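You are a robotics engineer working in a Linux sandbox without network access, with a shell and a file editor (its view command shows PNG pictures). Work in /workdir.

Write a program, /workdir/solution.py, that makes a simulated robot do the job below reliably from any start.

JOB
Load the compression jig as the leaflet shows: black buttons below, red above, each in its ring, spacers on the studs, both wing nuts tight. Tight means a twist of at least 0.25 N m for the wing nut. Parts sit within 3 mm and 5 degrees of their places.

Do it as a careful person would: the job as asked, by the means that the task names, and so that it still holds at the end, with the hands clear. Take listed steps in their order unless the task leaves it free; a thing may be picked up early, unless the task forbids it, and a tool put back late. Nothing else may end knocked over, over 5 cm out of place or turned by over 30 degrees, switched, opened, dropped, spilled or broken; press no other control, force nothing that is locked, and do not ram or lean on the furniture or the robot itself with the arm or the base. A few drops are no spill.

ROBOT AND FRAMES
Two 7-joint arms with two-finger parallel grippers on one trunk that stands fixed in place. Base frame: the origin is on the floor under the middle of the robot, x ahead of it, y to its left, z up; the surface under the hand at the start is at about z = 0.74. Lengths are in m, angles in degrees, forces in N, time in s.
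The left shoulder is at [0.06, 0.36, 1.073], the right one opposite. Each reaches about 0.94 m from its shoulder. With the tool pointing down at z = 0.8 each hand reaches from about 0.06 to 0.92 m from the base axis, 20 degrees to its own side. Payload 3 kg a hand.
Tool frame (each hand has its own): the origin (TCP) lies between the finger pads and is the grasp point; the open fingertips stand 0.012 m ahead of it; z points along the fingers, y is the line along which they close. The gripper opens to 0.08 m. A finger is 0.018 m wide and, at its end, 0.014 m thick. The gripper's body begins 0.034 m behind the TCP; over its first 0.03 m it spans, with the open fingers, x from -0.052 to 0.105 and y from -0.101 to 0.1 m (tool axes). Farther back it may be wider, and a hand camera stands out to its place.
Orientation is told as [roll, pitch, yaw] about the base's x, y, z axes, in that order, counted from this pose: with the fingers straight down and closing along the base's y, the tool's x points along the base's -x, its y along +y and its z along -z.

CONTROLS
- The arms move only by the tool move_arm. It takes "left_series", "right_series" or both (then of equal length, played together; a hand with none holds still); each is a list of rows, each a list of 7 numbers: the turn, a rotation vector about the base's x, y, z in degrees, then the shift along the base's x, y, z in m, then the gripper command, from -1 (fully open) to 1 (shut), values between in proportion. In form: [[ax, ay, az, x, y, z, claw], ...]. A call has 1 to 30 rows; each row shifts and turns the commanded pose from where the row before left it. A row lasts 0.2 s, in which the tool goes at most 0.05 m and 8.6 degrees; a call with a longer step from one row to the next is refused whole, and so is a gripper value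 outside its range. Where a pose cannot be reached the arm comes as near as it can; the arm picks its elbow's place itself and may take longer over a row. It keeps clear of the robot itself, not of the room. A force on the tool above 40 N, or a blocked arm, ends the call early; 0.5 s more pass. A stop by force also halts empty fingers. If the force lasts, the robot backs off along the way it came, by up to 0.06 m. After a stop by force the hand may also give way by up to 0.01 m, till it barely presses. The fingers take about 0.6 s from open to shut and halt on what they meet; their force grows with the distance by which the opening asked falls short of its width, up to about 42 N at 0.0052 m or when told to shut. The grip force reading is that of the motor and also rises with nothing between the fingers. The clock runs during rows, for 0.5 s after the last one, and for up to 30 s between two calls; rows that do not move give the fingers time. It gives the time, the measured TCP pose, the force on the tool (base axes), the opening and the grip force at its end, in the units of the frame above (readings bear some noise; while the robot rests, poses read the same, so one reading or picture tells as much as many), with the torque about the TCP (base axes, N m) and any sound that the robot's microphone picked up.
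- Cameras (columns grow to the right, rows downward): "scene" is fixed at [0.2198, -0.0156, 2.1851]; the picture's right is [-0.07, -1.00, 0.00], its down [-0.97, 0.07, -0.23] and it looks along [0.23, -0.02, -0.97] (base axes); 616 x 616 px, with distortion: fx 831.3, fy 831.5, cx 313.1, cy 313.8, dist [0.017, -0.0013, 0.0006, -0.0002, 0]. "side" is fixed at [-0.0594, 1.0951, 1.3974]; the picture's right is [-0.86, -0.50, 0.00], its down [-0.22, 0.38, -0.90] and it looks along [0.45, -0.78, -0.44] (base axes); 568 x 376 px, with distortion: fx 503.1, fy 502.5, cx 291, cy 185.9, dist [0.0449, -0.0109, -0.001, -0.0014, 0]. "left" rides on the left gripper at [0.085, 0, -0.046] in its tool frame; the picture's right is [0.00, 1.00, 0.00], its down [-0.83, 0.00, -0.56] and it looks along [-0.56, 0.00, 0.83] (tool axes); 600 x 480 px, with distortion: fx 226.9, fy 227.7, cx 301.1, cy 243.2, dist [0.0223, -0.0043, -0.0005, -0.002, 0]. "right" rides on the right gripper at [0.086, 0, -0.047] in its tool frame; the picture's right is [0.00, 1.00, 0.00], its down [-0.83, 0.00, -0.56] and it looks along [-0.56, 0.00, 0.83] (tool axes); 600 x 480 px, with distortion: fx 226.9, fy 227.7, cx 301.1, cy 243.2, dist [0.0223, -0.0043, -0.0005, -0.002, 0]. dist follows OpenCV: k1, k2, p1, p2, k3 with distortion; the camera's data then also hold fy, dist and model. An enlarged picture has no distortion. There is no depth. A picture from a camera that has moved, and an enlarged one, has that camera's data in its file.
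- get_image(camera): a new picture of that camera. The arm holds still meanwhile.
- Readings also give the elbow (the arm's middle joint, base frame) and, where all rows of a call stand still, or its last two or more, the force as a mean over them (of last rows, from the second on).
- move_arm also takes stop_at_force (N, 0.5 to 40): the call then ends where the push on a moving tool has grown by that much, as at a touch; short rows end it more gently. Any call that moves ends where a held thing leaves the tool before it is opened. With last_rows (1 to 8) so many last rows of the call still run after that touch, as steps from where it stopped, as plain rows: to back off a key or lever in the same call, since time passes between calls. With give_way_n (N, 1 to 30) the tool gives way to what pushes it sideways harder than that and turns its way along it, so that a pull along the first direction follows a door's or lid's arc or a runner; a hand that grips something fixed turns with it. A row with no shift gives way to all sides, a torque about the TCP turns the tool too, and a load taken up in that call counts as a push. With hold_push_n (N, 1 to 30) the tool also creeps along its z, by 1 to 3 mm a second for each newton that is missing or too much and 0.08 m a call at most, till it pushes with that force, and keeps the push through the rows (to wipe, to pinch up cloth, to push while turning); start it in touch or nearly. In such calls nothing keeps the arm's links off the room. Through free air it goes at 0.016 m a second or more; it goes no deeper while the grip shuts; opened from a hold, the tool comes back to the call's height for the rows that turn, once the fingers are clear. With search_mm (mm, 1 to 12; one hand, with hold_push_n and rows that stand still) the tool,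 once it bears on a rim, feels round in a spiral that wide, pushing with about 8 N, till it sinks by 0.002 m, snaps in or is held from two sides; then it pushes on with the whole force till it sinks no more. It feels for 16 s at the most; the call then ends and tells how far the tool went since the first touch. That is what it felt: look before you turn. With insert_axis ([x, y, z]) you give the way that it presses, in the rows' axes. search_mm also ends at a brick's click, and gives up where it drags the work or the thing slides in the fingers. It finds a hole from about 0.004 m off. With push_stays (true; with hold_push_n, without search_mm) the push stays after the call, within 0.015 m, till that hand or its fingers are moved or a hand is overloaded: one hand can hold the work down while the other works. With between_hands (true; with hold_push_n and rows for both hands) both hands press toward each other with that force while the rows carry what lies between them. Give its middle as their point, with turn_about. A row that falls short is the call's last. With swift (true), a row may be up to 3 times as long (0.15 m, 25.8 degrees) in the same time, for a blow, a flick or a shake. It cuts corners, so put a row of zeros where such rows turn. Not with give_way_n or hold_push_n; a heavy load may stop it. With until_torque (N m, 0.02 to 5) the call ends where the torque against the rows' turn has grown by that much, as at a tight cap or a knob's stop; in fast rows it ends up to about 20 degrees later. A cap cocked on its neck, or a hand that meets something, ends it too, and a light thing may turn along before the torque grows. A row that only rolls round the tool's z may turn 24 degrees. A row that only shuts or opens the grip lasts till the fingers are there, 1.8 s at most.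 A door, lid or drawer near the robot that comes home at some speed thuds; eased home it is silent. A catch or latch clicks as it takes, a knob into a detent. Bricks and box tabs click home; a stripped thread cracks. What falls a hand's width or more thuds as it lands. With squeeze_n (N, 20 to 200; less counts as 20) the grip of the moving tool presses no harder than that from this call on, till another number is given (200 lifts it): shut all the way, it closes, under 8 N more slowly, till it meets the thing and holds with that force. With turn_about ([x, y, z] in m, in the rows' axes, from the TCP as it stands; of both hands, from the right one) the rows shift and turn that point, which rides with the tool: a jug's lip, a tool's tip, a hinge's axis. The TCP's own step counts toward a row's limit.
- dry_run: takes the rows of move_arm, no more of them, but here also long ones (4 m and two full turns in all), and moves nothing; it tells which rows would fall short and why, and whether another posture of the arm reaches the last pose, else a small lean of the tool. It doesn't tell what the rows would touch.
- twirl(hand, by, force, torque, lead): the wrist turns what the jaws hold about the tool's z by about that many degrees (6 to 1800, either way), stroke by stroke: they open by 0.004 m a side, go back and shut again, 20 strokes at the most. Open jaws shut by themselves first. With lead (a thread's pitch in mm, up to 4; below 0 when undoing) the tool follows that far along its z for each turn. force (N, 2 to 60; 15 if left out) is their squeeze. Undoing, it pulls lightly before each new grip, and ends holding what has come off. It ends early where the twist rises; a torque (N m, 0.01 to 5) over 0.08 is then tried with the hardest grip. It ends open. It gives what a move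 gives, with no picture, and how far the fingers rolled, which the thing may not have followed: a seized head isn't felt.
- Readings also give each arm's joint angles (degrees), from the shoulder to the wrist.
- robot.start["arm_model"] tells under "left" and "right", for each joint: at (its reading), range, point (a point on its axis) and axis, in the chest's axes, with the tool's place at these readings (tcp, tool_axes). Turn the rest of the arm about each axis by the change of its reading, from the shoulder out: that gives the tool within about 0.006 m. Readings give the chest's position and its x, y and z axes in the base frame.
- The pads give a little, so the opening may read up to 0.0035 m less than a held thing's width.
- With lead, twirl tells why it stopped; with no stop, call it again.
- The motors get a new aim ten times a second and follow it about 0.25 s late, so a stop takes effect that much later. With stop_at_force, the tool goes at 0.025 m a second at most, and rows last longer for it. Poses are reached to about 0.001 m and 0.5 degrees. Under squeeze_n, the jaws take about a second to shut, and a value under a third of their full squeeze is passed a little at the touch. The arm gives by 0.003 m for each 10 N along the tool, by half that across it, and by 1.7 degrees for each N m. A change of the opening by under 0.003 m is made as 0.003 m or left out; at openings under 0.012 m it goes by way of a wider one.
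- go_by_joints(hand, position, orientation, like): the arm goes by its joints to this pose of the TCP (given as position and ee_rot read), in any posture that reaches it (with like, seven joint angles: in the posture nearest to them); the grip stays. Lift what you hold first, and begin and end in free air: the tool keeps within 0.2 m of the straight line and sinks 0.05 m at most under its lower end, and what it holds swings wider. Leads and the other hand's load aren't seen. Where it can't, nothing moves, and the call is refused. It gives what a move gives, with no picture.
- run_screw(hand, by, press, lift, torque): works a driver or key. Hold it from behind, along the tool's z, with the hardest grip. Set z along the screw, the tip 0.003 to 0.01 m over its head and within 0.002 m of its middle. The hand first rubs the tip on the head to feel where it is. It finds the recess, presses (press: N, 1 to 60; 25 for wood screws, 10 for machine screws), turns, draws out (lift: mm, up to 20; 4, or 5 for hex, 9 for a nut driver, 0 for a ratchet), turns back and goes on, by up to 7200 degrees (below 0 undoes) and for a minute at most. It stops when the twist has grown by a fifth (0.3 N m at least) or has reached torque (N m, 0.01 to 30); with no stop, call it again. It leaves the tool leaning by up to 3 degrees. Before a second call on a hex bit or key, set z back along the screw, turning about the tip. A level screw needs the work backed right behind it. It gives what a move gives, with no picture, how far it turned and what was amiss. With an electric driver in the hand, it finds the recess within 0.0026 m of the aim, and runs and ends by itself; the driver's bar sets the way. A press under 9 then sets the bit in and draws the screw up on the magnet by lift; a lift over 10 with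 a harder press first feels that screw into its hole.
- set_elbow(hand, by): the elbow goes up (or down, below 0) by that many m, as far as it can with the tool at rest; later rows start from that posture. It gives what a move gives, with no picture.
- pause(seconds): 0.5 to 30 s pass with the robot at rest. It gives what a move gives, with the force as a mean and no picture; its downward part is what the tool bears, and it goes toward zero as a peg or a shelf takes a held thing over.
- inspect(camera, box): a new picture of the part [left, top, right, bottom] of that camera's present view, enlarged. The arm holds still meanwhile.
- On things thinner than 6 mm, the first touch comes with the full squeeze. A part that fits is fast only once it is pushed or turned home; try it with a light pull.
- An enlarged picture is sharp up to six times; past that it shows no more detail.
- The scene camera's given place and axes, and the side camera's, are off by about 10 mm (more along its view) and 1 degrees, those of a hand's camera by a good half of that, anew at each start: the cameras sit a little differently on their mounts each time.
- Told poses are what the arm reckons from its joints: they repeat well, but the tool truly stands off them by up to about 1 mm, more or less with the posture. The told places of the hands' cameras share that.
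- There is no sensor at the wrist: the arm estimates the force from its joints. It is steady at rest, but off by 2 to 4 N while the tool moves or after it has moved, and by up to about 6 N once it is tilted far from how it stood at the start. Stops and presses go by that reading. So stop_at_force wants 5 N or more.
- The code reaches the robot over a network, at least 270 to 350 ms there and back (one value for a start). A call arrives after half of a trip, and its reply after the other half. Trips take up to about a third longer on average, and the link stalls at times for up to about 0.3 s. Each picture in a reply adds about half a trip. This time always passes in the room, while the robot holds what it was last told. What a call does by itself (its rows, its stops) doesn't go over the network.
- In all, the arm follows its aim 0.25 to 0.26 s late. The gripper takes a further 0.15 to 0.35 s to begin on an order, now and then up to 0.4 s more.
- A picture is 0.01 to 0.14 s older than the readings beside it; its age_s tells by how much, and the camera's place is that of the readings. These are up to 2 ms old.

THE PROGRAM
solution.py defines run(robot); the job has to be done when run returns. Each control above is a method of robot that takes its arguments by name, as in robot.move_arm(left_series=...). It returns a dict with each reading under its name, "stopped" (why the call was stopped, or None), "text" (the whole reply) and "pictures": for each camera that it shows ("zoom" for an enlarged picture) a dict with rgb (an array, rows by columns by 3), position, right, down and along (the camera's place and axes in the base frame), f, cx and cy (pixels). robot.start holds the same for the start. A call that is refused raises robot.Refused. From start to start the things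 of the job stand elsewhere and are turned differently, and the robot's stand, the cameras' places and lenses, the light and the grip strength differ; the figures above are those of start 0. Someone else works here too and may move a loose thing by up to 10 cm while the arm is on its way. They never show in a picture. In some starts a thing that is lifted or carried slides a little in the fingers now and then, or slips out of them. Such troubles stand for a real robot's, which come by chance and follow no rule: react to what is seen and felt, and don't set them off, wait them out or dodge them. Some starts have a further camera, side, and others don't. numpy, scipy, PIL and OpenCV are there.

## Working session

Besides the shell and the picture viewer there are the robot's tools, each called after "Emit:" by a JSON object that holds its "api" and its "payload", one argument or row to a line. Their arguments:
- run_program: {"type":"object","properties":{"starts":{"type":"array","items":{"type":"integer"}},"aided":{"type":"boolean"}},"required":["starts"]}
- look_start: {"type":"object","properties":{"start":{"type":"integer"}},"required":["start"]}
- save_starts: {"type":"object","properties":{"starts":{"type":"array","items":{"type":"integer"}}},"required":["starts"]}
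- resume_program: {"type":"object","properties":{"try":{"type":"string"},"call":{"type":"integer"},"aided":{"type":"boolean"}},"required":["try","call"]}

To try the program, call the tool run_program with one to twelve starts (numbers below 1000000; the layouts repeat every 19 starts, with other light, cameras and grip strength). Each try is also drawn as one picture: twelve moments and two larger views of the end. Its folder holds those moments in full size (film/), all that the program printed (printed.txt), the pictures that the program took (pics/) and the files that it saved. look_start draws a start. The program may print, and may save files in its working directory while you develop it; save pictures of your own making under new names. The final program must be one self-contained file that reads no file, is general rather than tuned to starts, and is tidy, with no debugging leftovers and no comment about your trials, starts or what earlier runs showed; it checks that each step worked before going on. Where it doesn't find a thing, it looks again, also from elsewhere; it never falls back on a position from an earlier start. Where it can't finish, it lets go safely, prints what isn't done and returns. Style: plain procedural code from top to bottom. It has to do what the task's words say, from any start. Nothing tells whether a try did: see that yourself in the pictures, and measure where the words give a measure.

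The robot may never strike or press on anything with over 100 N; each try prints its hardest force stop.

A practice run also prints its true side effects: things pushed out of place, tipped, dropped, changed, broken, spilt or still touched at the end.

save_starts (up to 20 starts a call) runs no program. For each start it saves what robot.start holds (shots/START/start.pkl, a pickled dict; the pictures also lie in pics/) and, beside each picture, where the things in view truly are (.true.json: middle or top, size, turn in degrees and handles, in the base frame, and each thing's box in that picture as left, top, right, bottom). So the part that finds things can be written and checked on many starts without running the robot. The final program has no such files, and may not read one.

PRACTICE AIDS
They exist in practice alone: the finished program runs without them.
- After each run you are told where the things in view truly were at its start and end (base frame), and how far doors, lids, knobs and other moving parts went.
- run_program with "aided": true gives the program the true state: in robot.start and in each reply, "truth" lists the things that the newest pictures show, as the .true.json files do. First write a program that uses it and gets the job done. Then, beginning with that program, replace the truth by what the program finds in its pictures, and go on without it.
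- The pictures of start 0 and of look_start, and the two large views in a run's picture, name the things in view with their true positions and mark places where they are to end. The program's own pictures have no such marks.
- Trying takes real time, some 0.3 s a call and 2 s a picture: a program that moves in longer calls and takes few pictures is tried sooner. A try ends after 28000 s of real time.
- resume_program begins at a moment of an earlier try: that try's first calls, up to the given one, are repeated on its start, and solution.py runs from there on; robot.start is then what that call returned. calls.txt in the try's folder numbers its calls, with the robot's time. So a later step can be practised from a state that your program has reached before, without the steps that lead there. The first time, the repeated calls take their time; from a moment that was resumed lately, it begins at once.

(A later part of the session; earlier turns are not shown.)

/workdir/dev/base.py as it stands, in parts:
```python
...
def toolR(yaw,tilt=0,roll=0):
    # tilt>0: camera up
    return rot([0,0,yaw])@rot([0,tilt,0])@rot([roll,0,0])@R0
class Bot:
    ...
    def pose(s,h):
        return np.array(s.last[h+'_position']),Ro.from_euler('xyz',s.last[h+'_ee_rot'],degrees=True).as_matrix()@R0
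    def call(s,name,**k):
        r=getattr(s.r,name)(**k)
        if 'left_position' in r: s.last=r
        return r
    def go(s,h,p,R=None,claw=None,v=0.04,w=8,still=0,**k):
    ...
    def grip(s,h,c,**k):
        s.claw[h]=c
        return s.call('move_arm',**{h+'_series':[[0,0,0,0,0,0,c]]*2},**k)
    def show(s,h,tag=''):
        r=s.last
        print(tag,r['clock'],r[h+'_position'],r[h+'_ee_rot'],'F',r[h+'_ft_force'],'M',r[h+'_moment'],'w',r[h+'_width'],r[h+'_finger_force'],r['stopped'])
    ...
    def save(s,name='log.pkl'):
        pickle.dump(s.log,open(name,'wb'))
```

View /workdir/dev/v.png

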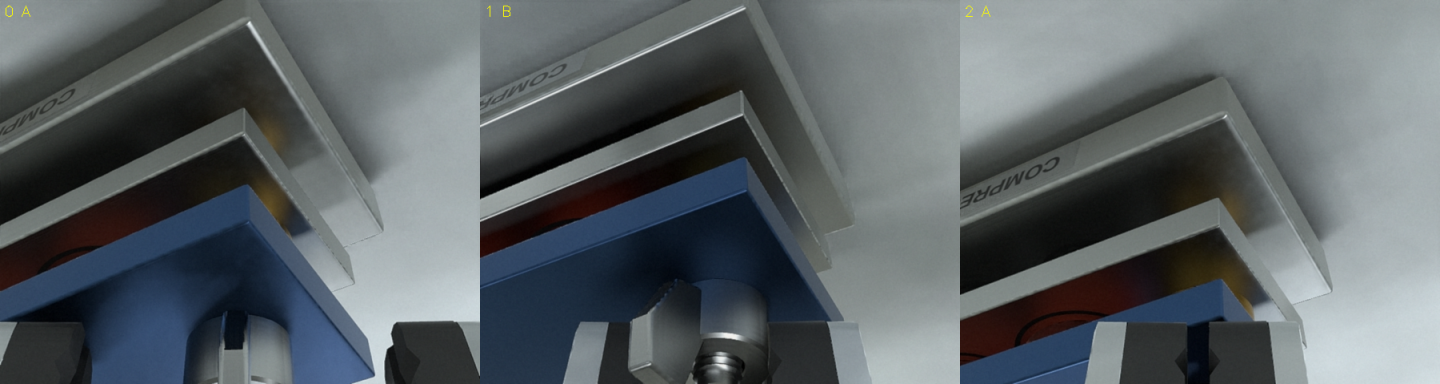

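```bash
cd /workdir
grep -n -E " 4[67][0-9]\." runs/009_start0/calls.txt | head -12
cat > dev/e5.py <<'E'
def run(robot):
    b=Bot(robot); T=0.74
    b.call('pause',seconds=0.5)
    def cl(w): return 1-w/0.04
    def truth(cam='side'):
        r=b.call('get_image',camera=cam)
        print('      ',[(t['name'][:3],t['centre'][2] if t['name'][0]!='c' else t['centre'],t['yaw'],t['tilt']) for t in r['truth'] if t['name'] in('wing nut','top plate','compression jig','middle plate')])
    h='right'; b.claw[h]=cl(0.052); b.show(h); truth()
    A,B=[0.5685,-0.0672],[0.5678,0.0665]
    def sweep(n,step):
        b.grip(h,1)
        for i in range(n):
            r=b.call('move_arm',right_series=[[0,0,-step/4,0,0,0,1]]*4); print(i,r[h+'_ee_rot'][2],'Mz',r[h+'_moment'][2],r[h+'_ft_force'],r[h+'_width'],r['stopped'],r.get('sound'))
            if i%3==2: truth()
            if r[h+'_moment'][2]>0.75: break
        b.grip(h,cl(0.052)); truth()
    b.go(h,[*B,0.8142],toolR(148),v=0.01,still=2)
    r=b.call('move_arm',right_series=[[0,0,0,0,0,0,1]]+[[0,0,-22.5,0,0,0,1]]*8); b.grip(h,cl(0.052)); truth()
    b.call('move_arm',right_series=[[0,0,22.5,0,0,0,cl(0.052)]]*8)
    sweep(18,15)
    b.go(h,b.pose(h)[0]+[0,0,0.06]); b.go(h,[*A,0.87],toolR(60)); b.go(h,[*A,0.87],toolR(152)); b.go(h,[*A,0.8142],v=0.02,still=2)
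    sweep(18,15)
    b.go(h,b.pose(h)[0]+[0,0,0.08]); b.go(h,[0.6,-0.1,0.95],toolR(0)); 
    b.go(h,[0.68,-0.05,0.95],toolR(0,-15),still=3)
    b.log.append(b.call('get_image',camera=h)['pictures'][h])
    for bx in ([260,130,360,210],[300,130,400,210],[260,170,360,250],[300,170,400,250]):
        b.log.append(b.call('inspect',camera=h,box=bx)['pictures']['zoom'])
    b.save()
E
cat dev/base.py dev/e5.py > solution.py
```

```text
196:196 461.9 s move_arm
197:197 466.0 s move_arm
198:198 469.1 s move_arm
199:199 469.5 s get_image
200:200 473.5 s move_arm
201:201 476.7 s move_arm
```

Emit:
{"api": "resume_program", "payload": {
  "try": "009_start0",
  "call": 199,
  "aided": true
}}

```text
start 0: the program ran to its end; ended at 565 s after 63 calls; force stops 0; side effects: none; picture: runs/010_start0/film.png
truly, at the start (base frame, m): compression jig middle [0.568, 0.0, 0.776], turned -90.0 degrees; spacer ring middle [0.652, 0.491, 0.745], turned -90.0 degrees; spacer ring middle [0.471, 0.454, 0.745], turned 112.0 degrees; rubber button middle [0.476, -0.139, 0.746], turned 69.0 degrees; rubber button middle [0.443, 0.035, 0.746], turned 162.0 degrees; rubber button middle [0.564, -0.408, 0.746], turned -111.0 degrees; middle plate middle [0.554, 0.252, 0.758], turned -108.0 degrees; spacer ring middle [0.436, 0.317, 0.745], turned -177.0 degrees; spacer ring middle [0.698, 0.102, 0.745], turned -150.0 degrees; rubber button middle [0.705, 0.053, 0.746], turned 174.0 degrees; rubber button middle [0.624, -0.404, 0.746], turned 157.0 degrees; rubber button middle [0.653, -0.019, 0.746], turned 79.0 degrees; top plate middle [0.63, 0.228, 0.758], turned -108.0 degrees; wing nut middle [0.481, -0.205, 0.75], turned -50.0 degrees; wing nut middle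 [0.655, -0.102, 0.75], turned 50.0 degrees; plate rest middle [0.592, 0.24, 0.747], turned -108.0 degrees
truly, at the end (base frame, m): compression jig middle [0.568, -0.001, 0.776], turned -91.0 degrees; spacer ring middle [0.569, 0.067, 0.783], turned -108.0 degrees; middle plate middle [0.568, 0.0, 0.774], turned -92.0 degrees; spacer ring middle [0.569, 0.067, 0.763], turned -178.0 degrees; top plate middle [0.568, 0.0, 0.794], turned -92.0 degrees; wing nut middle [0.566, -0.068, 0.809], turned -84.0 degrees; wing nut middle [0.569, 0.066, 0.809], turned -161.0 degrees; leaflet middle [0.907, -0.086, 0.873], turned -94.0 degrees; plate rest middle [0.592, 0.24, 0.747], turned -108.0 degrees
28.6 Mz 0.31 [-1.2, -1.8, 3.7] 0.0161 None None
8 13.5 Mz 0.5 [-2.1, -0.3, 1.4] 0.0166 None None
       [('com', [0.568, -0.001, 0.776], -90.0, 0), ('mid', 0.774, -89.0, 1), ('top', 0.795, -89.0, 1), ('win', 0.81, 152.0, 0), ('win', 0.809, -132.0, 0)]
9 -1.0 Mz 0.65 [0.2, 0.1, 0.2] 0.0168 None None
10 -16.0 Mz 0.96 [0.7, -1.2, 3.8] 0.017 None None
       [('com', [0.568, -0.001, 0.776], -90.0, 0), ('mid', 0.774, -89.0, 1), ('top', 0.795, -89.0, 1), ('win', 0.81, 153.0, 0), ('win', 0.809, -160.0, 0)]
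0 136.9 Mz 0.06 [-1.8, -0.7, 2.6] 0.0166 None None
1 122.0 Mz 0.07 [-1.0, -0.8, -0.5] 0.0159 None None
2 107.0 Mz 0.18 [-0.9, 1.1, 1.1] 0.0159 None None
       [('com', [0.568, -0.001, 0.776], -90.0, 0), ('mid', 0.774, -89.0, 1), ('top', 0.795, -89.0, 1), ('win', 0.81, 130.0, 0), ('win', 0.809, -159.0, 0)]
3 92.4 Mz 0.31 [-2.5, 1.1, 0.5] 0.016 None None
4 77.0 Mz 0.35 [-1.9, -0.8, -0.2] 0.016 None None
5 62.5 Mz 0.38 [-0.1, -0.2, 0.8] 0.016 None None
       [('com', [0.568, -0.001, 0.776], -90.0, 0), ('mid', 0.774, -90.0, 1), ('top', 0.795, -90.0, 0), ('win', 0.81, 87.0, 0), ('win', 0.809, -156.0, 0)]
6 47.0 Mz 0.0 [-2.5, 0.4, 1.0] 0.016 None None
7 32.0 Mz 0.35 [-1.7, 0.5, 2.0] 0.0161 None None
8 17.5 Mz 0.16 [-4.1, -0.7, 5.0] 0.0165 None None
       [('com', [0.567, -0.001, 0.776], -90.0, 0), ('mid', 0.774, -90.0, 1), ('top', 0.795, -90.0, 0), ('win', 0.81, 47.0, 0), ('win', 0.809, -155.0, 0)]
9 2.6 Mz 0.07 [0.4, 2.5, 1.7] 0.0168 None None
10 -12.9 Mz 0.38 [1.2, -2.2, 1.9] 0.0166 None None
11 -27.6 Mz 0.28 [-2.1, -2.0, 1.9] 0.0166 None None
       [('com', [0.567, -0.001, 0.776], -90.0, 0), ('mid', 0.774, -90.0, 1), ('top', 0.795, -91.0, 0), ('win', 0.81, 7.0, 0), ('win', 0.809, -154.0, 0)]
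12 -41.8 Mz 0.75 [-3.8, -3.3, -1.0] 0.0169 None None
13 -57.6 Mz 0.03 [1.0, -2.8, -1.5] 0.0168 None None
14 -72.7 Mz 0.35 [-3.8, -4.7, 0.7] 0.0168 None None
       [('com', [0.568, -0.001, 0.776], -90.0, 0), ('mid', 0.774, -91.0, 0), ('top', 0.794, -91.0, 0), ('win', 0.809, -39.0, 0), ('win', 0.809, -159.0, 0)]
15 -87.5 Mz 0.27 [-5.3, 1.3, 1.2] 0.0168 None None
16 -102.8 Mz 0.05 [-1.3, -3.0, -4.3] 0.0169 None None
17 -117.5 Mz 0.17 [-6.3, -3.3, -1.0] 0.017 None None
       [('com', [0.568, -0.001, 0.776], -91.0, 0), ('mid', 0.774, -92.0, 1), ('top', 0.795, -92.0, 0), ('win', 0.809, -83.0, 0), ('win', 0.809, -161.0, 0)]
       [('com', [0.568, -0.001, 0.776], -91.0, 0), ('mid', 0.774, -92.0, 0), ('top', 0.794, -92.0, 0), ('win', 0.809, -84.0, 0), ('win', 0.809, -161.0, 0)]
```

```bash
cd /workdir; ls; ls dev runs; cat dev/base.py; cat dev/vis.py
```

```text
dev
pics
runs
shots
solution.py
start0
dev:
base.py
cal1.py
cams.py
e1.py
e2.py
e3.py
e4.py
e5.py
g1.py
left_all.png
mont.py
mont2.py
overview.py
overview.txt
right_all.png
scene_0.png
scene_12.png
scene_18.png
scene_6.png
sheet.py
v.png
v1.png
v2.png
views1.pkl
vis.py

runs:
002_start15
003_start0
004_start0
005_start0
006_start0
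007_start0
008_start0
009_start0
010_start0
import numpy as np, cv2, pickle, time
from scipy.spatial.transform import Rotation as Ro
np.set_printoptions(precision=4,suppress=True,linewidth=200)
R0=np.diag([-1.,1,-1])
def rot(v): return Ro.from_rotvec(np.radians(v)).as_matrix()
def toolR(yaw,tilt=0,roll=0):
    # tilt>0: camera up
    return rot([0,0,yaw])@rot([0,tilt,0])@rot([roll,0,0])@R0
class Bot:
    def __init__(s,robot):
        s.r=robot; s.last=robot.start; s.claw={'left':-1,'right':-1}; s.log=[]
    def pose(s,h):
        return np.array(s.last[h+'_position']),Ro.from_euler('xyz',s.last[h+'_ee_rot'],degrees=True).as_matrix()@R0
    def call(s,name,**k):
        r=getattr(s.r,name)(**k)
        if 'left_position' in r: s.last=r
        return r
    def go(s,h,p,R=None,claw=None,v=0.04,w=8,still=0,**k):
        p0,Rc=s.pose(h)
        if R is None: R=Rc
        if claw is not None: s.claw[h]=claw
        d=np.array(p)-p0; a=np.degrees(Ro.from_matrix(R@Rc.T).as_rotvec())
        n=int(max(1,np.ceil(np.linalg.norm(d)/v),np.ceil(np.linalg.norm(a)/w)))
        rows=[[*map(float,a/n),*map(float,d/n),s.claw[h]]]*n+[[0,0,0,0,0,0,s.claw[h]]]*still
        for i in range(0,len(rows),30):
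            r=s.call('move_arm',**{h+'_series':rows[i:i+30]},**k)
            if r['stopped']: print('STOPPED',r['stopped']); break
        return r
    def grip(s,h,c,**k):
        s.claw[h]=c
        return s.call('move_arm',**{h+'_series':[[0,0,0,0,0,0,c]]*2},**k)
    def show(s,h,tag=''):
        r=s.last
        print(tag,r['clock'],r[h+'_position'],r[h+'_ee_rot'],'F',r[h+'_ft_force'],'M',r[h+'_moment'],'w',r[h+'_width'],r[h+'_finger_force'],r['stopped'])
    def zoom(s,h,P,half,tag=None,cam=None):
        # box about the point P (told camera), half in px
        if cam is None:
            p,R=s.pose(h); st=s.r.start; c=st['pictures'][h]
            Rs=Ro.from_euler('xyz',st[h+'_ee_rot'],degrees=True).as_matrix()@R0
            M=R@Rs.T
            cam=dict(c,position=p+M@(c['position']-st[h+'_position']),right=M@c['right'],down=M@c['down'],along=M@c['along'])
        H,W=cam['rgb'].shape[:2]
        d=np.array(P)-cam['position']; u=cam['cx']+cam['f']*(d@cam['right'])/(d@cam['along']); v=cam['cy']+cam['f']*(d@cam['down'])/(d@cam['along'])
        hv=half*H/W
        u=np.clip(u,half,W-half); v=np.clip(v,hv,H-hv)
        r=s.call('inspect',camera=h,box=[int(u-half),int(v-hv),int(u-half)+int(2*half),int(v-hv)+int(2*hv)])
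        pic=r['pictures']['zoom']; s.log.append(dict(pic,tag=tag,hand=h,read={k:v for k,v in s.last.items() if k not in('pictures','text')}))
        return pic
    def full(s,h,tag=None):
        pic=s.call('get_image',camera=h)['pictures'][h]; s.log.append(dict(pic,tag=tag,hand=h,read={k:v for k,v in s.last.items() if k not in('pictures','text')}))
        return pic
    def save(s,name='log.pkl'):
        pickle.dump(s.log,open(name,'wb'))
import numpy as np, cv2, pickle
from scipy.spatial.transform import Rotation as Ro
from scipy.optimize import least_squares
from scipy.ndimage import map_coordinates, gaussian_filter, gaussian_filter1d
np.set_printoptions(precision=4,suppress=True,linewidth=200)
def camof(pic,d=np.zeros(9)):
    A=np.array([pic['right'],pic['down'],pic['along']]).T
    U,_,V=np.linalg.svd(A); A=U@V
    k=pic['f']/227.3
    return dict(p=pic['position']+A@d[:3],A=A@Ro.from_rotvec(d[3:6]).as_matrix(),f=pic['f']*(1+d[6]),c=np.array([pic['cx']+k*d[7],pic['cy']+k*d[8]]))
def proj(c,P):
    q=(np.asarray(P)-c['p'])@c['A']
    return c['c']+c['f']*q[...,:2]/q[...,2:]
def back(c,uv,z):
    uv=np.asarray(uv,float)
    r=np.concatenate([(uv-c['c'])/c['f'],np.ones(uv.shape[:-1]+(1,))],-1)@c['A'].T
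    return c['p']+r*((z-c['p'][2])/r[...,2:])
def ortho(pic,c,ctr,half,res,z,yaw=0):
    g=np.arange(-half,half,res); X,Y=np.meshgrid(g,g)
    ca,sa=np.cos(yaw),np.sin(yaw)
    P=np.stack([ctr[0]+ca*X-sa*Y,ctr[1]+sa*X+ca*Y,np.full_like(X,z)],-1)
    uv=proj(c,P).astype(np.float32)
    return cv2.remap(pic['rgb'],uv[...,0],uv[...,1],cv2.INTER_LINEAR),g
def plane(pic,c,o,ex,ey,xr,yr,res,grid=0.005,gain=1.0):
    xs=np.arange(xr[0],xr[1],res); ys=np.arange(yr[1],yr[0],-res); X,Y=np.meshgrid(xs,ys)
    P=np.array(o)+X[...,None]*np.array(ex)+Y[...,None]*np.array(ey)
    uv=proj(c,P).astype(np.float32)
    im=cv2.remap(pic['rgb'],uv[...,0],uv[...,1],cv2.INTER_CUBIC)[:,:,::-1].copy()
    im=np.clip(im*gain,0,255).astype(np.uint8); ov=im.copy()
    for x in np.arange(np.ceil(xr[0]/grid)*grid,xr[1],grid):
        u=int(round((x-xr[0])/res)); cv2.line(ov,(u,0),(u,im.shape[0]),(0,255,255),1); cv2.putText(im,f'{x*1e3:.0f}',(u+2,12),0,0.4,(0,255,255)); cv2.putText(ov,f'{x*1e3:.0f}',(u+2,12),0,0.4,(0,255,255))
    for y in np.arange(np.ceil(yr[0]/grid)*grid,yr[1],grid):
        v=int(round((yr[1]-y)/res)); cv2.line(ov,(0,v),(im.shape[1],v),(0,255,255),1); cv2.putText(im,f'{y*1e3:.0f}',(2,v-2),0,0.4,(0,255,255)); cv2.putText(ov,f'{y*1e3:.0f}',(2,v-2),0,0.4,(0,255,255))
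    return cv2.addWeighted(im,0.75,ov,0.25,0)
def hcat(ims):
    H=max(i.shape[0] for i in ims)
    return np.hstack([np.pad(i,((0,H-i.shape[0]),(0,4),(0,0))) for i in ims])
def vcat(ims):
    W=max(i.shape[1] for i in ims)
    return np.vstack([np.pad(i,((0,4),(0,W-i.shape[1]),(0,0))) for i in ims])
```

```bash
cd /workdir; cat dev/e5.py; head -c 6000 runs/010_start0/printed.txt; cat dev/sheet.py; cat dev/overview.txt | head -80
```

```text
def run(robot):
    b=Bot(robot); T=0.74
    b.call('pause',seconds=0.5)
    def cl(w): return 1-w/0.04
    def truth(cam='side'):
        r=b.call('get_image',camera=cam)
        print('      ',[(t['name'][:3],t['centre'][2] if t['name'][0]!='c' else t['centre'],t['yaw'],t['tilt']) for t in r['truth'] if t['name'] in('wing nut','top plate','compression jig','middle plate')])
    h='right'; b.claw[h]=cl(0.052); b.show(h); truth()
    A,B=[0.5685,-0.0672],[0.5678,0.0665]
    def sweep(n,step):
        b.grip(h,1)
        for i in range(n):
            r=b.call('move_arm',right_series=[[0,0,-step/4,0,0,0,1]]*4); print(i,r[h+'_ee_rot'][2],'Mz',r[h+'_moment'][2],r[h+'_ft_force'],r[h+'_width'],r['stopped'],r.get('sound'))
            if i%3==2: truth()
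            if r[h+'_moment'][2]>0.75: break
        b.grip(h,cl(0.052)); truth()
    b.go(h,[*B,0.8142],toolR(148),v=0.01,still=2)
    r=b.call('move_arm',right_series=[[0,0,0,0,0,0,1]]+[[0,0,-22.5,0,0,0,1]]*8); b.grip(h,cl(0.052)); truth()
    b.call('move_arm',right_series=[[0,0,22.5,0,0,0,cl(0.052)]]*8)
    sweep(18,15)
    b.go(h,b.pose(h)[0]+[0,0,0.06]); b.go(h,[*A,0.87],toolR(60)); b.go(h,[*A,0.87],toolR(152)); b.go(h,[*A,0.8142],v=0.02,still=2)
    sweep(18,15)
    b.go(h,b.pose(h)[0]+[0,0,0.08]); b.go(h,[0.6,-0.1,0.95],toolR(0)); 
    b.go(h,[0.68,-0.05,0.95],toolR(0,-15),still=3)
    b.log.append(b.call('get_image',camera=h)['pictures'][h])
    for bx in ([260,130,360,210],[300,130,400,210],[260,170,360,250],[300,170,400,250]):
        b.log.append(b.call('inspect',camera=h,box=bx)['pictures']['zoom'])
    b.save()
 471.0 [0.5684, 0.0665, 0.8175] [0.0, 0.1, 150.1] F [-1.3, 0.8, 0.0] M [0.15, -0.19, 0.03] w 0.0517 0.0 None
       [('com', [0.568, -0.001, 0.776], -90.0, 0), ('mid', 0.774, -90.0, 0), ('top', 0.795, -90.0, 0), ('win', 0.81, 152.0, 0), ('win', 0.81, 147.0, 0)]
       [('com', [0.568, -0.001, 0.776], -90.0, 0), ('mid', 0.774, -90.0, 0), ('top', 0.795, -90.0, 0), ('win', 0.81, 152.0, 0), ('win', 0.809, -33.0, 0)]
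0 133.0 Mz 0.2 [0.5, 1.7, 0.7] 0.0169 None None
1 118.0 Mz 0.21 [-1.0, 0.6, 1.3] 0.0169 None None
2 103.2 Mz 0.22 [-1.3, -1.3, 1.1] 0.017 None None
       [('com', [0.568, -0.001, 0.776], -90.0, 0), ('mid', 0.774, -89.0, 1), ('top', 0.795, -89.0, 1), ('win', 0.81, 152.0, 0), ('win', 0.809, -78.0, 0)]
3 88.1 Mz 0.31 [-4.1, 0.5, -0.3] 0.017 None None
4 73.2 Mz 0.32 [-1.3, 1.9, -0.3] 0.0169 None None
5 57.9 Mz 0.12 [-0.3, 1.0, 2.0] 0.016 None None
       [('com', [0.568, -0.001, 0.776], -90.0, 0), ('mid', 0.774, -89.0, 1), ('top', 0.795, -89.0, 1), ('win', 0.81, 152.0, 0), ('win', 0.809, -102.0, 0)]
6 43.5 Mz 0.33 [-1.8, -0.6, 1.2] 0.016 None None
7 28.6 Mz 0.31 [-1.2, -1.8, 3.7] 0.0161 None None
8 13.5 Mz 0.5 [-2.1, -0.3, 1.4] 0.0166 None None
       [('com', [0.568, -0.001, 0.776], -90.0, 0), ('mid', 0.774, -89.0, 1), ('top', 0.795, -89.0, 1), ('win', 0.81, 152.0, 0), ('win', 0.809, -132.0, 0)]
9 -1.0 Mz 0.65 [0.2, 0.1, 0.2] 0.0168 None None
10 -16.0 Mz 0.96 [0.7, -1.2, 3.8] 0.017 None None
       [('com', [0.568, -0.001, 0.776], -90.0, 0), ('mid', 0.774, -89.0, 1), ('top', 0.795, -89.0, 1), ('win', 0.81, 153.0, 0), ('win', 0.809, -160.0, 0)]
0 136.9 Mz 0.06 [-1.8, -0.7, 2.6] 0.0166 None None
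1 122.0 Mz 0.07 [-1.0, -0.8, -0.5] 0.0159 None None
2 107.0 Mz 0.18 [-0.9, 1.1, 1.1] 0.0159 None None
       [('com', [0.568, -0.001, 0.776], -90.0, 0), ('mid', 0.774, -89.0, 1), ('top', 0.795, -89.0, 1), ('win', 0.81, 130.0, 0), ('win', 0.809, -159.0, 0)]
3 92.4 Mz 0.31 [-2.5, 1.1, 0.5] 0.016 None None
4 77.0 Mz 0.35 [-1.9, -0.8, -0.2] 0.016 None None
5 62.5 Mz 0.38 [-0.1, -0.2, 0.8] 0.016 None None
       [('com', [0.568, -0.001, 0.776], -90.0, 0), ('mid', 0.774, -90.0, 1), ('top', 0.795, -90.0, 0), ('win', 0.81, 87.0, 0), ('win', 0.809, -156.0, 0)]
6 47.0 Mz 0.0 [-2.5, 0.4, 1.0] 0.016 None None
7 32.0 Mz 0.35 [-1.7, 0.5, 2.0] 0.0161 None None
8 17.5 Mz 0.16 [-4.1, -0.7, 5.0] 0.0165 None None
       [('com', [0.567, -0.001, 0.776], -90.0, 0), ('mid', 0.774, -90.0, 1), ('top', 0.795, -90.0, 0), ('win', 0.81, 47.0, 0), ('win', 0.809, -155.0, 0)]
9 2.6 Mz 0.07 [0.4, 2.5, 1.7] 0.0168 None None
10 -12.9 Mz 0.38 [1.2, -2.2, 1.9] 0.0166 None None
11 -27.6 Mz 0.28 [-2.1, -2.0, 1.9] 0.0166 None None
       [('com', [0.567, -0.001, 0.776], -90.0, 0), ('mid', 0.774, -90.0, 1), ('top', 0.795, -91.0, 0), ('win', 0.81, 7.0, 0), ('win', 0.809, -154.0, 0)]
12 -41.8 Mz 0.75 [-3.8, -3.3, -1.0] 0.0169 None None
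13 -57.6 Mz 0.03 [1.0, -2.8, -1.5] 0.0168 None None
14 -72.7 Mz 0.35 [-3.8, -4.7, 0.7] 0.0168 None None
       [('com', [0.568, -0.001, 0.776], -90.0, 0), ('mid', 0.774, -91.0, 0), ('top', 0.794, -91.0, 0), ('win', 0.809, -39.0, 0), ('win', 0.809, -159.0, 0)]
15 -87.5 Mz 0.27 [-5.3, 1.3, 1.2] 0.0168 None None
16 -102.8 Mz 0.05 [-1.3, -3.0, -4.3] 0.0169 None None
17 -117.5 Mz 0.17 [-6.3, -3.3, -1.0] 0.017 None None
       [('com', [0.568, -0.001, 0.776], -91.0, 0), ('mid', 0.774, -92.0, 1), ('top', 0.795, -92.0, 0), ('win', 0.809, -83.0, 0), ('win', 0.809, -161.0, 0)]
       [('com', [0.568, -0.001, 0.776], -91.0, 0), ('mid', 0.774, -92.0, 0), ('top', 0.794, -92.0, 0), ('win', 0.809, -84.0, 0), ('win', 0.809, -161.0, 0)]
import sys,cv2,numpy as np,pickle
def sheet(ims,out,cols=3,scale=1.0):
    ims=[cv2.resize(i,(int(600*scale),int(480*scale)),interpolation=cv2.INTER_AREA) for i in ims]
    while len(ims)%cols: ims.append(np.zeros_like(ims[0]))
    cv2.imwrite(out,np.vstack([np.hstack(ims[k:k+cols]) for k in range(0,len(ims),cols)]))
if __name__=='__main__':
    log=pickle.load(open(sys.argv[1],'rb')); idx=eval(sys.argv[2]); ims=[]
    for i in idx:
        im=log[i]['rgb'][:,:,::-1].copy(); cv2.putText(im,f"{i} {log[i].get('tag')}",(5,20),0,0.6,(0,255,255),1); ims.append(im)
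    sheet(ims,'/workdir/dev/v.png',int(sys.argv[3]) if len(sys.argv)>3 else 3,float(sys.argv[4]) if len(sys.argv)>4 else 1)
== start 0 ['scene', 'right', 'left', 'side'] L [0.5456, 0.3263, 1.0514] [0.1, 0.1, 0.0] R [0.5797, -0.1711, 1.042] [0.0, -0.2, 0.1] chest [0.0, -0.0001, 1.0731] scene [ 0.2198 -0.0156  2.1851] 831.3 (616, 616, 3) 226.9 (480, 600, 3)
    compression jig [0.568, 0.0, 0.776] [0.18, 0.07, 0.073] -90.0 0 [0.74, 0.813]
    middle plate [0.554, 0.252, 0.758] [0.166, 0.048, 0.008] -108.0 0 [0.754, 0.762]
    plate rest [0.592, 0.24, 0.747] [0.102, 0.15, 0.014] -108.0 0 [0.74, 0.754]
    rubber button [0.443, 0.035, 0.746] [0.029, 0.029, 0.012] 162.0 0 [0.74, 0.752]
    rubber button [0.476, -0.139, 0.746] [0.029, 0.029, 0.012] 69.0 0 [0.74, 0.752]
    rubber button [0.564, -0.408, 0.746] [0.029, 0.029, 0.012] -111.0 0 [0.74, 0.752]
    rubber button [0.624, -0.404, 0.746] [0.029, 0.029, 0.012] 157.0 0 [0.74, 0.752]
    rubber button [0.653, -0.019, 0.746] [0.029, 0.029, 0.012] 79.0 0 [0.74, 0.752]
    rubber button [0.705, 0.053, 0.746] [0.029, 0.029, 0.012] 174.0 0 [0.74, 0.752]
    spacer ring [0.436, 0.317, 0.745] [0.022, 0.022, 0.009] -177.0 0 [0.74, 0.749]
    spacer ring [0.471, 0.454, 0.745] [0.022, 0.022, 0.009] 112.0 0 [0.74, 0.749]
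    spacer ring [0.652, 0.491, 0.745] [0.022, 0.022, 0.009] -90.0 0 [0.74, 0.749]
    spacer ring [0.698, 0.102, 0.745] [0.022, 0.022, 0.009] -150.0 0 [0.74, 0.749]
    top plate [0.63, 0.228, 0.758] [0.166, 0.048, 0.008] -108.0 0 [0.754, 0.762]
    wing nut [0.481, -0.205, 0.75] [0.042, 0.018, 0.021] -50.0 0 [0.74, 0.761]
    wing nut [0.655, -0.102, 0.75] [0.042, 0.018, 0.021] 50.0 0 [0.74, 0.761]
== start 1 ['scene', 'right', 'left', 'side'] L [0.5083, 0.255, 0.993] [0.0, 0.0, 0.0] R [0.5072, -0.1938, 1.0923] [0.0, 0.0, -0.1] chest [-0.0002, -0.0, 1.0731] scene [ 0.4897 -0.0777  1.875 ] 630.1 (616, 616, 3) 226.9 (480, 600, 3)
    compression jig [0.642, 0.038, 0.776] [0.18, 0.07, 0.073] -1.0 0 [0.74, 0.813]
    middle plate [0.768, 0.211, 0.758] [0.166, 0.048, 0.008] -106.0 0 [0.754, 0.762]
    plate rest [0.806, 0.2, 0.747] [0.102, 0.15, 0.014] -106.0 0 [0.74, 0.754]
    rubber button [0.64, -0.278, 0.746] [0.029, 0.029, 0.012] -111.0 0 [0.74, 0.752]
    rubber button [0.712, -0.131, 0.746] [0.029, 0.029, 0.012] 56.0 0 [0.74, 0.752]
    rubber button [0.724, -0.464, 0.746] [0.029, 0.029, 0.012] -52.0 0 [0.74, 0.752]
    rubber button [0.735, -0.187, 0.746] [0.029, 0.029, 0.012] 22.0 0 [0.74, 0.752]
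    rubber button [0.768, -0.097, 0.746] [0.029, 0.029, 0.012] -54.0 0 [0.74, 0.752]
    rubber button [0.859, 0.055, 0.746] [0.029, 0.029, 0.012] -73.0 0 [0.74, 0.752]
    spacer ring [0.612, 0.355, 0.745] [0.022, 0.022, 0.009] -124.0 0 [0.74, 0.749]
    spacer ring [0.685, 0.293, 0.745] [0.022, 0.022, 0.009] -141.0 0 [0.74, 0.749]
    spacer ring [0.768, 0.348, 0.745] [0.022, 0.022, 0.009] 55.0 0 [0.74, 0.749]
    spacer ring [0.878, 0.436, 0.745] [0.022, 0.022, 0.009] 120.0 0 [0.74, 0.749]
    top plate [0.844, 0.189, 0.758] [0.166, 0.048, 0.008] -106.0 0 [0.754, 0.762]
    wing nut [0.834, -0.106, 0.75] [0.042, 0.018, 0.021] -15.0 0 [0.74, 0.761]
    wing nut [0.84, -0.333, 0.75] [0.042, 0.018, 0.021] 64.0 0 [0.74, 0.761]
== start 2 ['scene', 'right', 'left', 'side'] L [0.6149, 0.2585, 0.9935] [0.0, 0.0, 0.0] R [0.6087, -0.2726, 1.0585] [0.0, 0.0, 0.0] chest [0.0001, -0.0, 1.0731] scene [0.7154 0.0922 1.8066] 544.9 (616, 616, 3) 226.9 (480, 600, 3)
    compression jig [0.6, 0.024, 0.776] [0.18, 0.07, 0.073] 179.0 0 [0.74, 0.813]
    middle plate [0.719, 0.207, 0.758] [0.166, 0.048, 0.008] -94.0 0 [0.754, 0.762]
    plate rest [0.759, 0.204, 0.747] [0.102, 0.15, 0.014] -94.0 0 [0.74, 0.754]
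    rubber button [0.509, -0.088, 0.746] [0.029, 0.029, 0.012] 81.0 0 [0.74, 0.752]
    rubber button [0.533, -0.379, 0.746] [0.029, 0.029, 0.012] 23.0 0 [0.74, 0.752]
    rubber button [0.592, -0.085, 0.746] [0.029, 0.029, 0.012] -84.0 0 [0.74, 0.752]
    rubber button [0.623, 0.176, 0.746] [0.029, 0.029, 0.012] -143.0 0 [0.74, 0.752]
    rubber button [0.701, -0.394, 0.746] [0.029, 0.029, 0.012] -57.0 0 [0.74, 0.752]
    rubber button [0.777, 0.023, 0.746] [0.029, 0.029, 0.012] -170.0 0 [0.74, 0.752]
    spacer ring [0.619, 0.257, 0.745] [0.022, 0.022, 0.009] 99.0 0 [0.74, 0.749]
    spacer ring [0.659, 0.34, 0.745] [0.022, 0.022, 0.009] 154.0 0 [0.74, 0.749]
    spacer ring [0.741, 0.394, 0.745] [0.022, 0.022, 0.009] 64.0 0 [0.74, 0.749]
    spacer ring [0.883, 0.13, 0.745] [0.022, 0.022, 0.009] 17.0 0 [0.74, 0.749]
    top plate [0.799, 0.201, 0.758] [0.166, 0.048, 0.008] -94.0 0 [0.754, 0.762]
    wing nut [0.733, -0.123, 0.75] [0.042, 0.018, 0.021] -170.0 0 [0.74, 0.761]
    wing nut [0.84, -0.225, 0.75] [0.042, 0.018, 0.021] -159.0 0 [0.74, 0.761]
== start 3 ['scene', 'right', 'left', 'side'] L [0.5515, 0.2992, 1.0563] [0.0, -0.1, 0.0] R [0.6224, -0.2517, 1.0896] [0.0, 0.0, -0.1] chest [-0.0002, -0.0001, 1.073] scene [0.0096 0.0795 2.122 ] 767.6 (616, 616, 3) 226.9 (480, 600, 3)
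    compression jig [0.505, -0.008, 0.776] [0.18, 0.07, 0.073] 10.0 0 [0.74, 0.813]
    middle plate [0.548, 0.183, 0.758] [0.166, 0.048, 0.008] -89.0 0 [0.754, 0.762]
    plate rest [0.588, 0.184, 0.747] [0.102, 0.15, 0.014] -89.0 0 [0.74, 0.754]
    rubber button [0.376, -0.159, 0.746] [0.029, 0.029, 0.012] -152.0 0 [0.74, 0.752]
    rubber button [0.485, 0.087, 0.746] [0.029, 0.029, 0.012] -164.0 0 [0.74, 0.752]
    rubber button [0.519, -0.487, 0.746] [0.029, 0.029, 0.012] 159.0 0 [0.74, 0.752]
    rubber button [0.538, -0.341, 0.746] [0.029, 0.029, 0.012] 172.0 0 [0.74, 0.752]
    rubber button [0.602, -0.385, 0.746] [0.029, 0.029, 0.012] -102.0 0 [0.74, 0.752]
    rubber button [0.607, -0.163, 0.746] [0.029, 0.029, 0.012] -5.0 0 [0.74, 0.752]
    spacer ring [0.396, 0.386, 0.745] [0.022, 0.022, 0.009] -49.0 0 [0.74, 0.749]
    spacer ring [0.492, 0.349, 0.745] [0.022, 0.022, 0.009] -35.0 0 [0.74, 0.749]
    spacer ring [0.652, 0.431, 0.745] [0.022, 0.022, 0.009] -94.0 0 [0.74, 0.749]
    spacer ring [0.688, 0.057, 0.745] [0.022, 0.022, 0.009] 95.0 0 [0.74, 0.749]
    top plate [0.628, 0.185, 0.758] [0.166, 0.048, 0.008] -89.0 0 [0.754, 0.762]
    wing nut [0.496, -0.171, 0.75] [0.042, 0.018, 0.021] -128.0 0 [0.74, 0.761]
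    wing nut [0.671, -0.176, 0.75] [0.042, 0.018, 0.021] 0.0 0 [0.74, 0.761]
== start 4 ['scene', 'right', 'left', 'side'] L [0.4522, 0.2873, 1.0216] [-0.1, 0.0, 0.1] R [0.5526, -0.1356, 1.0809] [0.0, 0.0, 0.0] chest [0.0, -0.0, 1.0729] scene [ 0.6654 -0.1208  2.1524] 831.3 (616, 616, 3) 226.9 (480, 600, 3)
    compression jig [0.518, 0.0, 0.776] [0.18, 0.07, 0.073] -90.0 0 [0.74, 0.813]
    middle plate [0.466, 0.279, 0.758] [0.166, 0.048, 0.008] -114.0 0 [0.754, 0.762]
    plate rest [0.502, 0.263, 0.747] [0.102, 0.15, 0.014] -114.0 0 [0.74, 0.754]
    rubber button [0.397, -0.364, 0.746] [0.029, 0.029, 0.012] -14.0 0 [0.74, 0.752]
    rubber button [0.404, -0.299, 0.746] [0.029, 0.029, 0.012] 51.0 0 [0.74, 0.752]
    rubber button [0.45, -0.104, 0.746] [0.029, 0.029, 0.012] -104.0 0 [0.74, 0.752]
    rubber button [0.584, -0.378, 0.746] [0.029, 0.029, 0.012] -173.0 0 [0.74, 0.752]
    rubber button [0.588, -0.215, 0.746] [0.029, 0.029, 0.012] -1.0 0 [0.74, 0.752]
    rubber button [0.658, 0.011, 0.746] [0.029, 0.029, 0.012] -37.0 0 [0.74, 0.752]
    spacer ring [0.411, 0.027, 0.745] [0.022, 0.022, 0.009] 107.0 0 [0.74, 0.749]
    spacer ring [0.603, 0.417, 0.745] [0.022, 0.022, 0.009] -44.0 0 [0.74, 0.749]
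```

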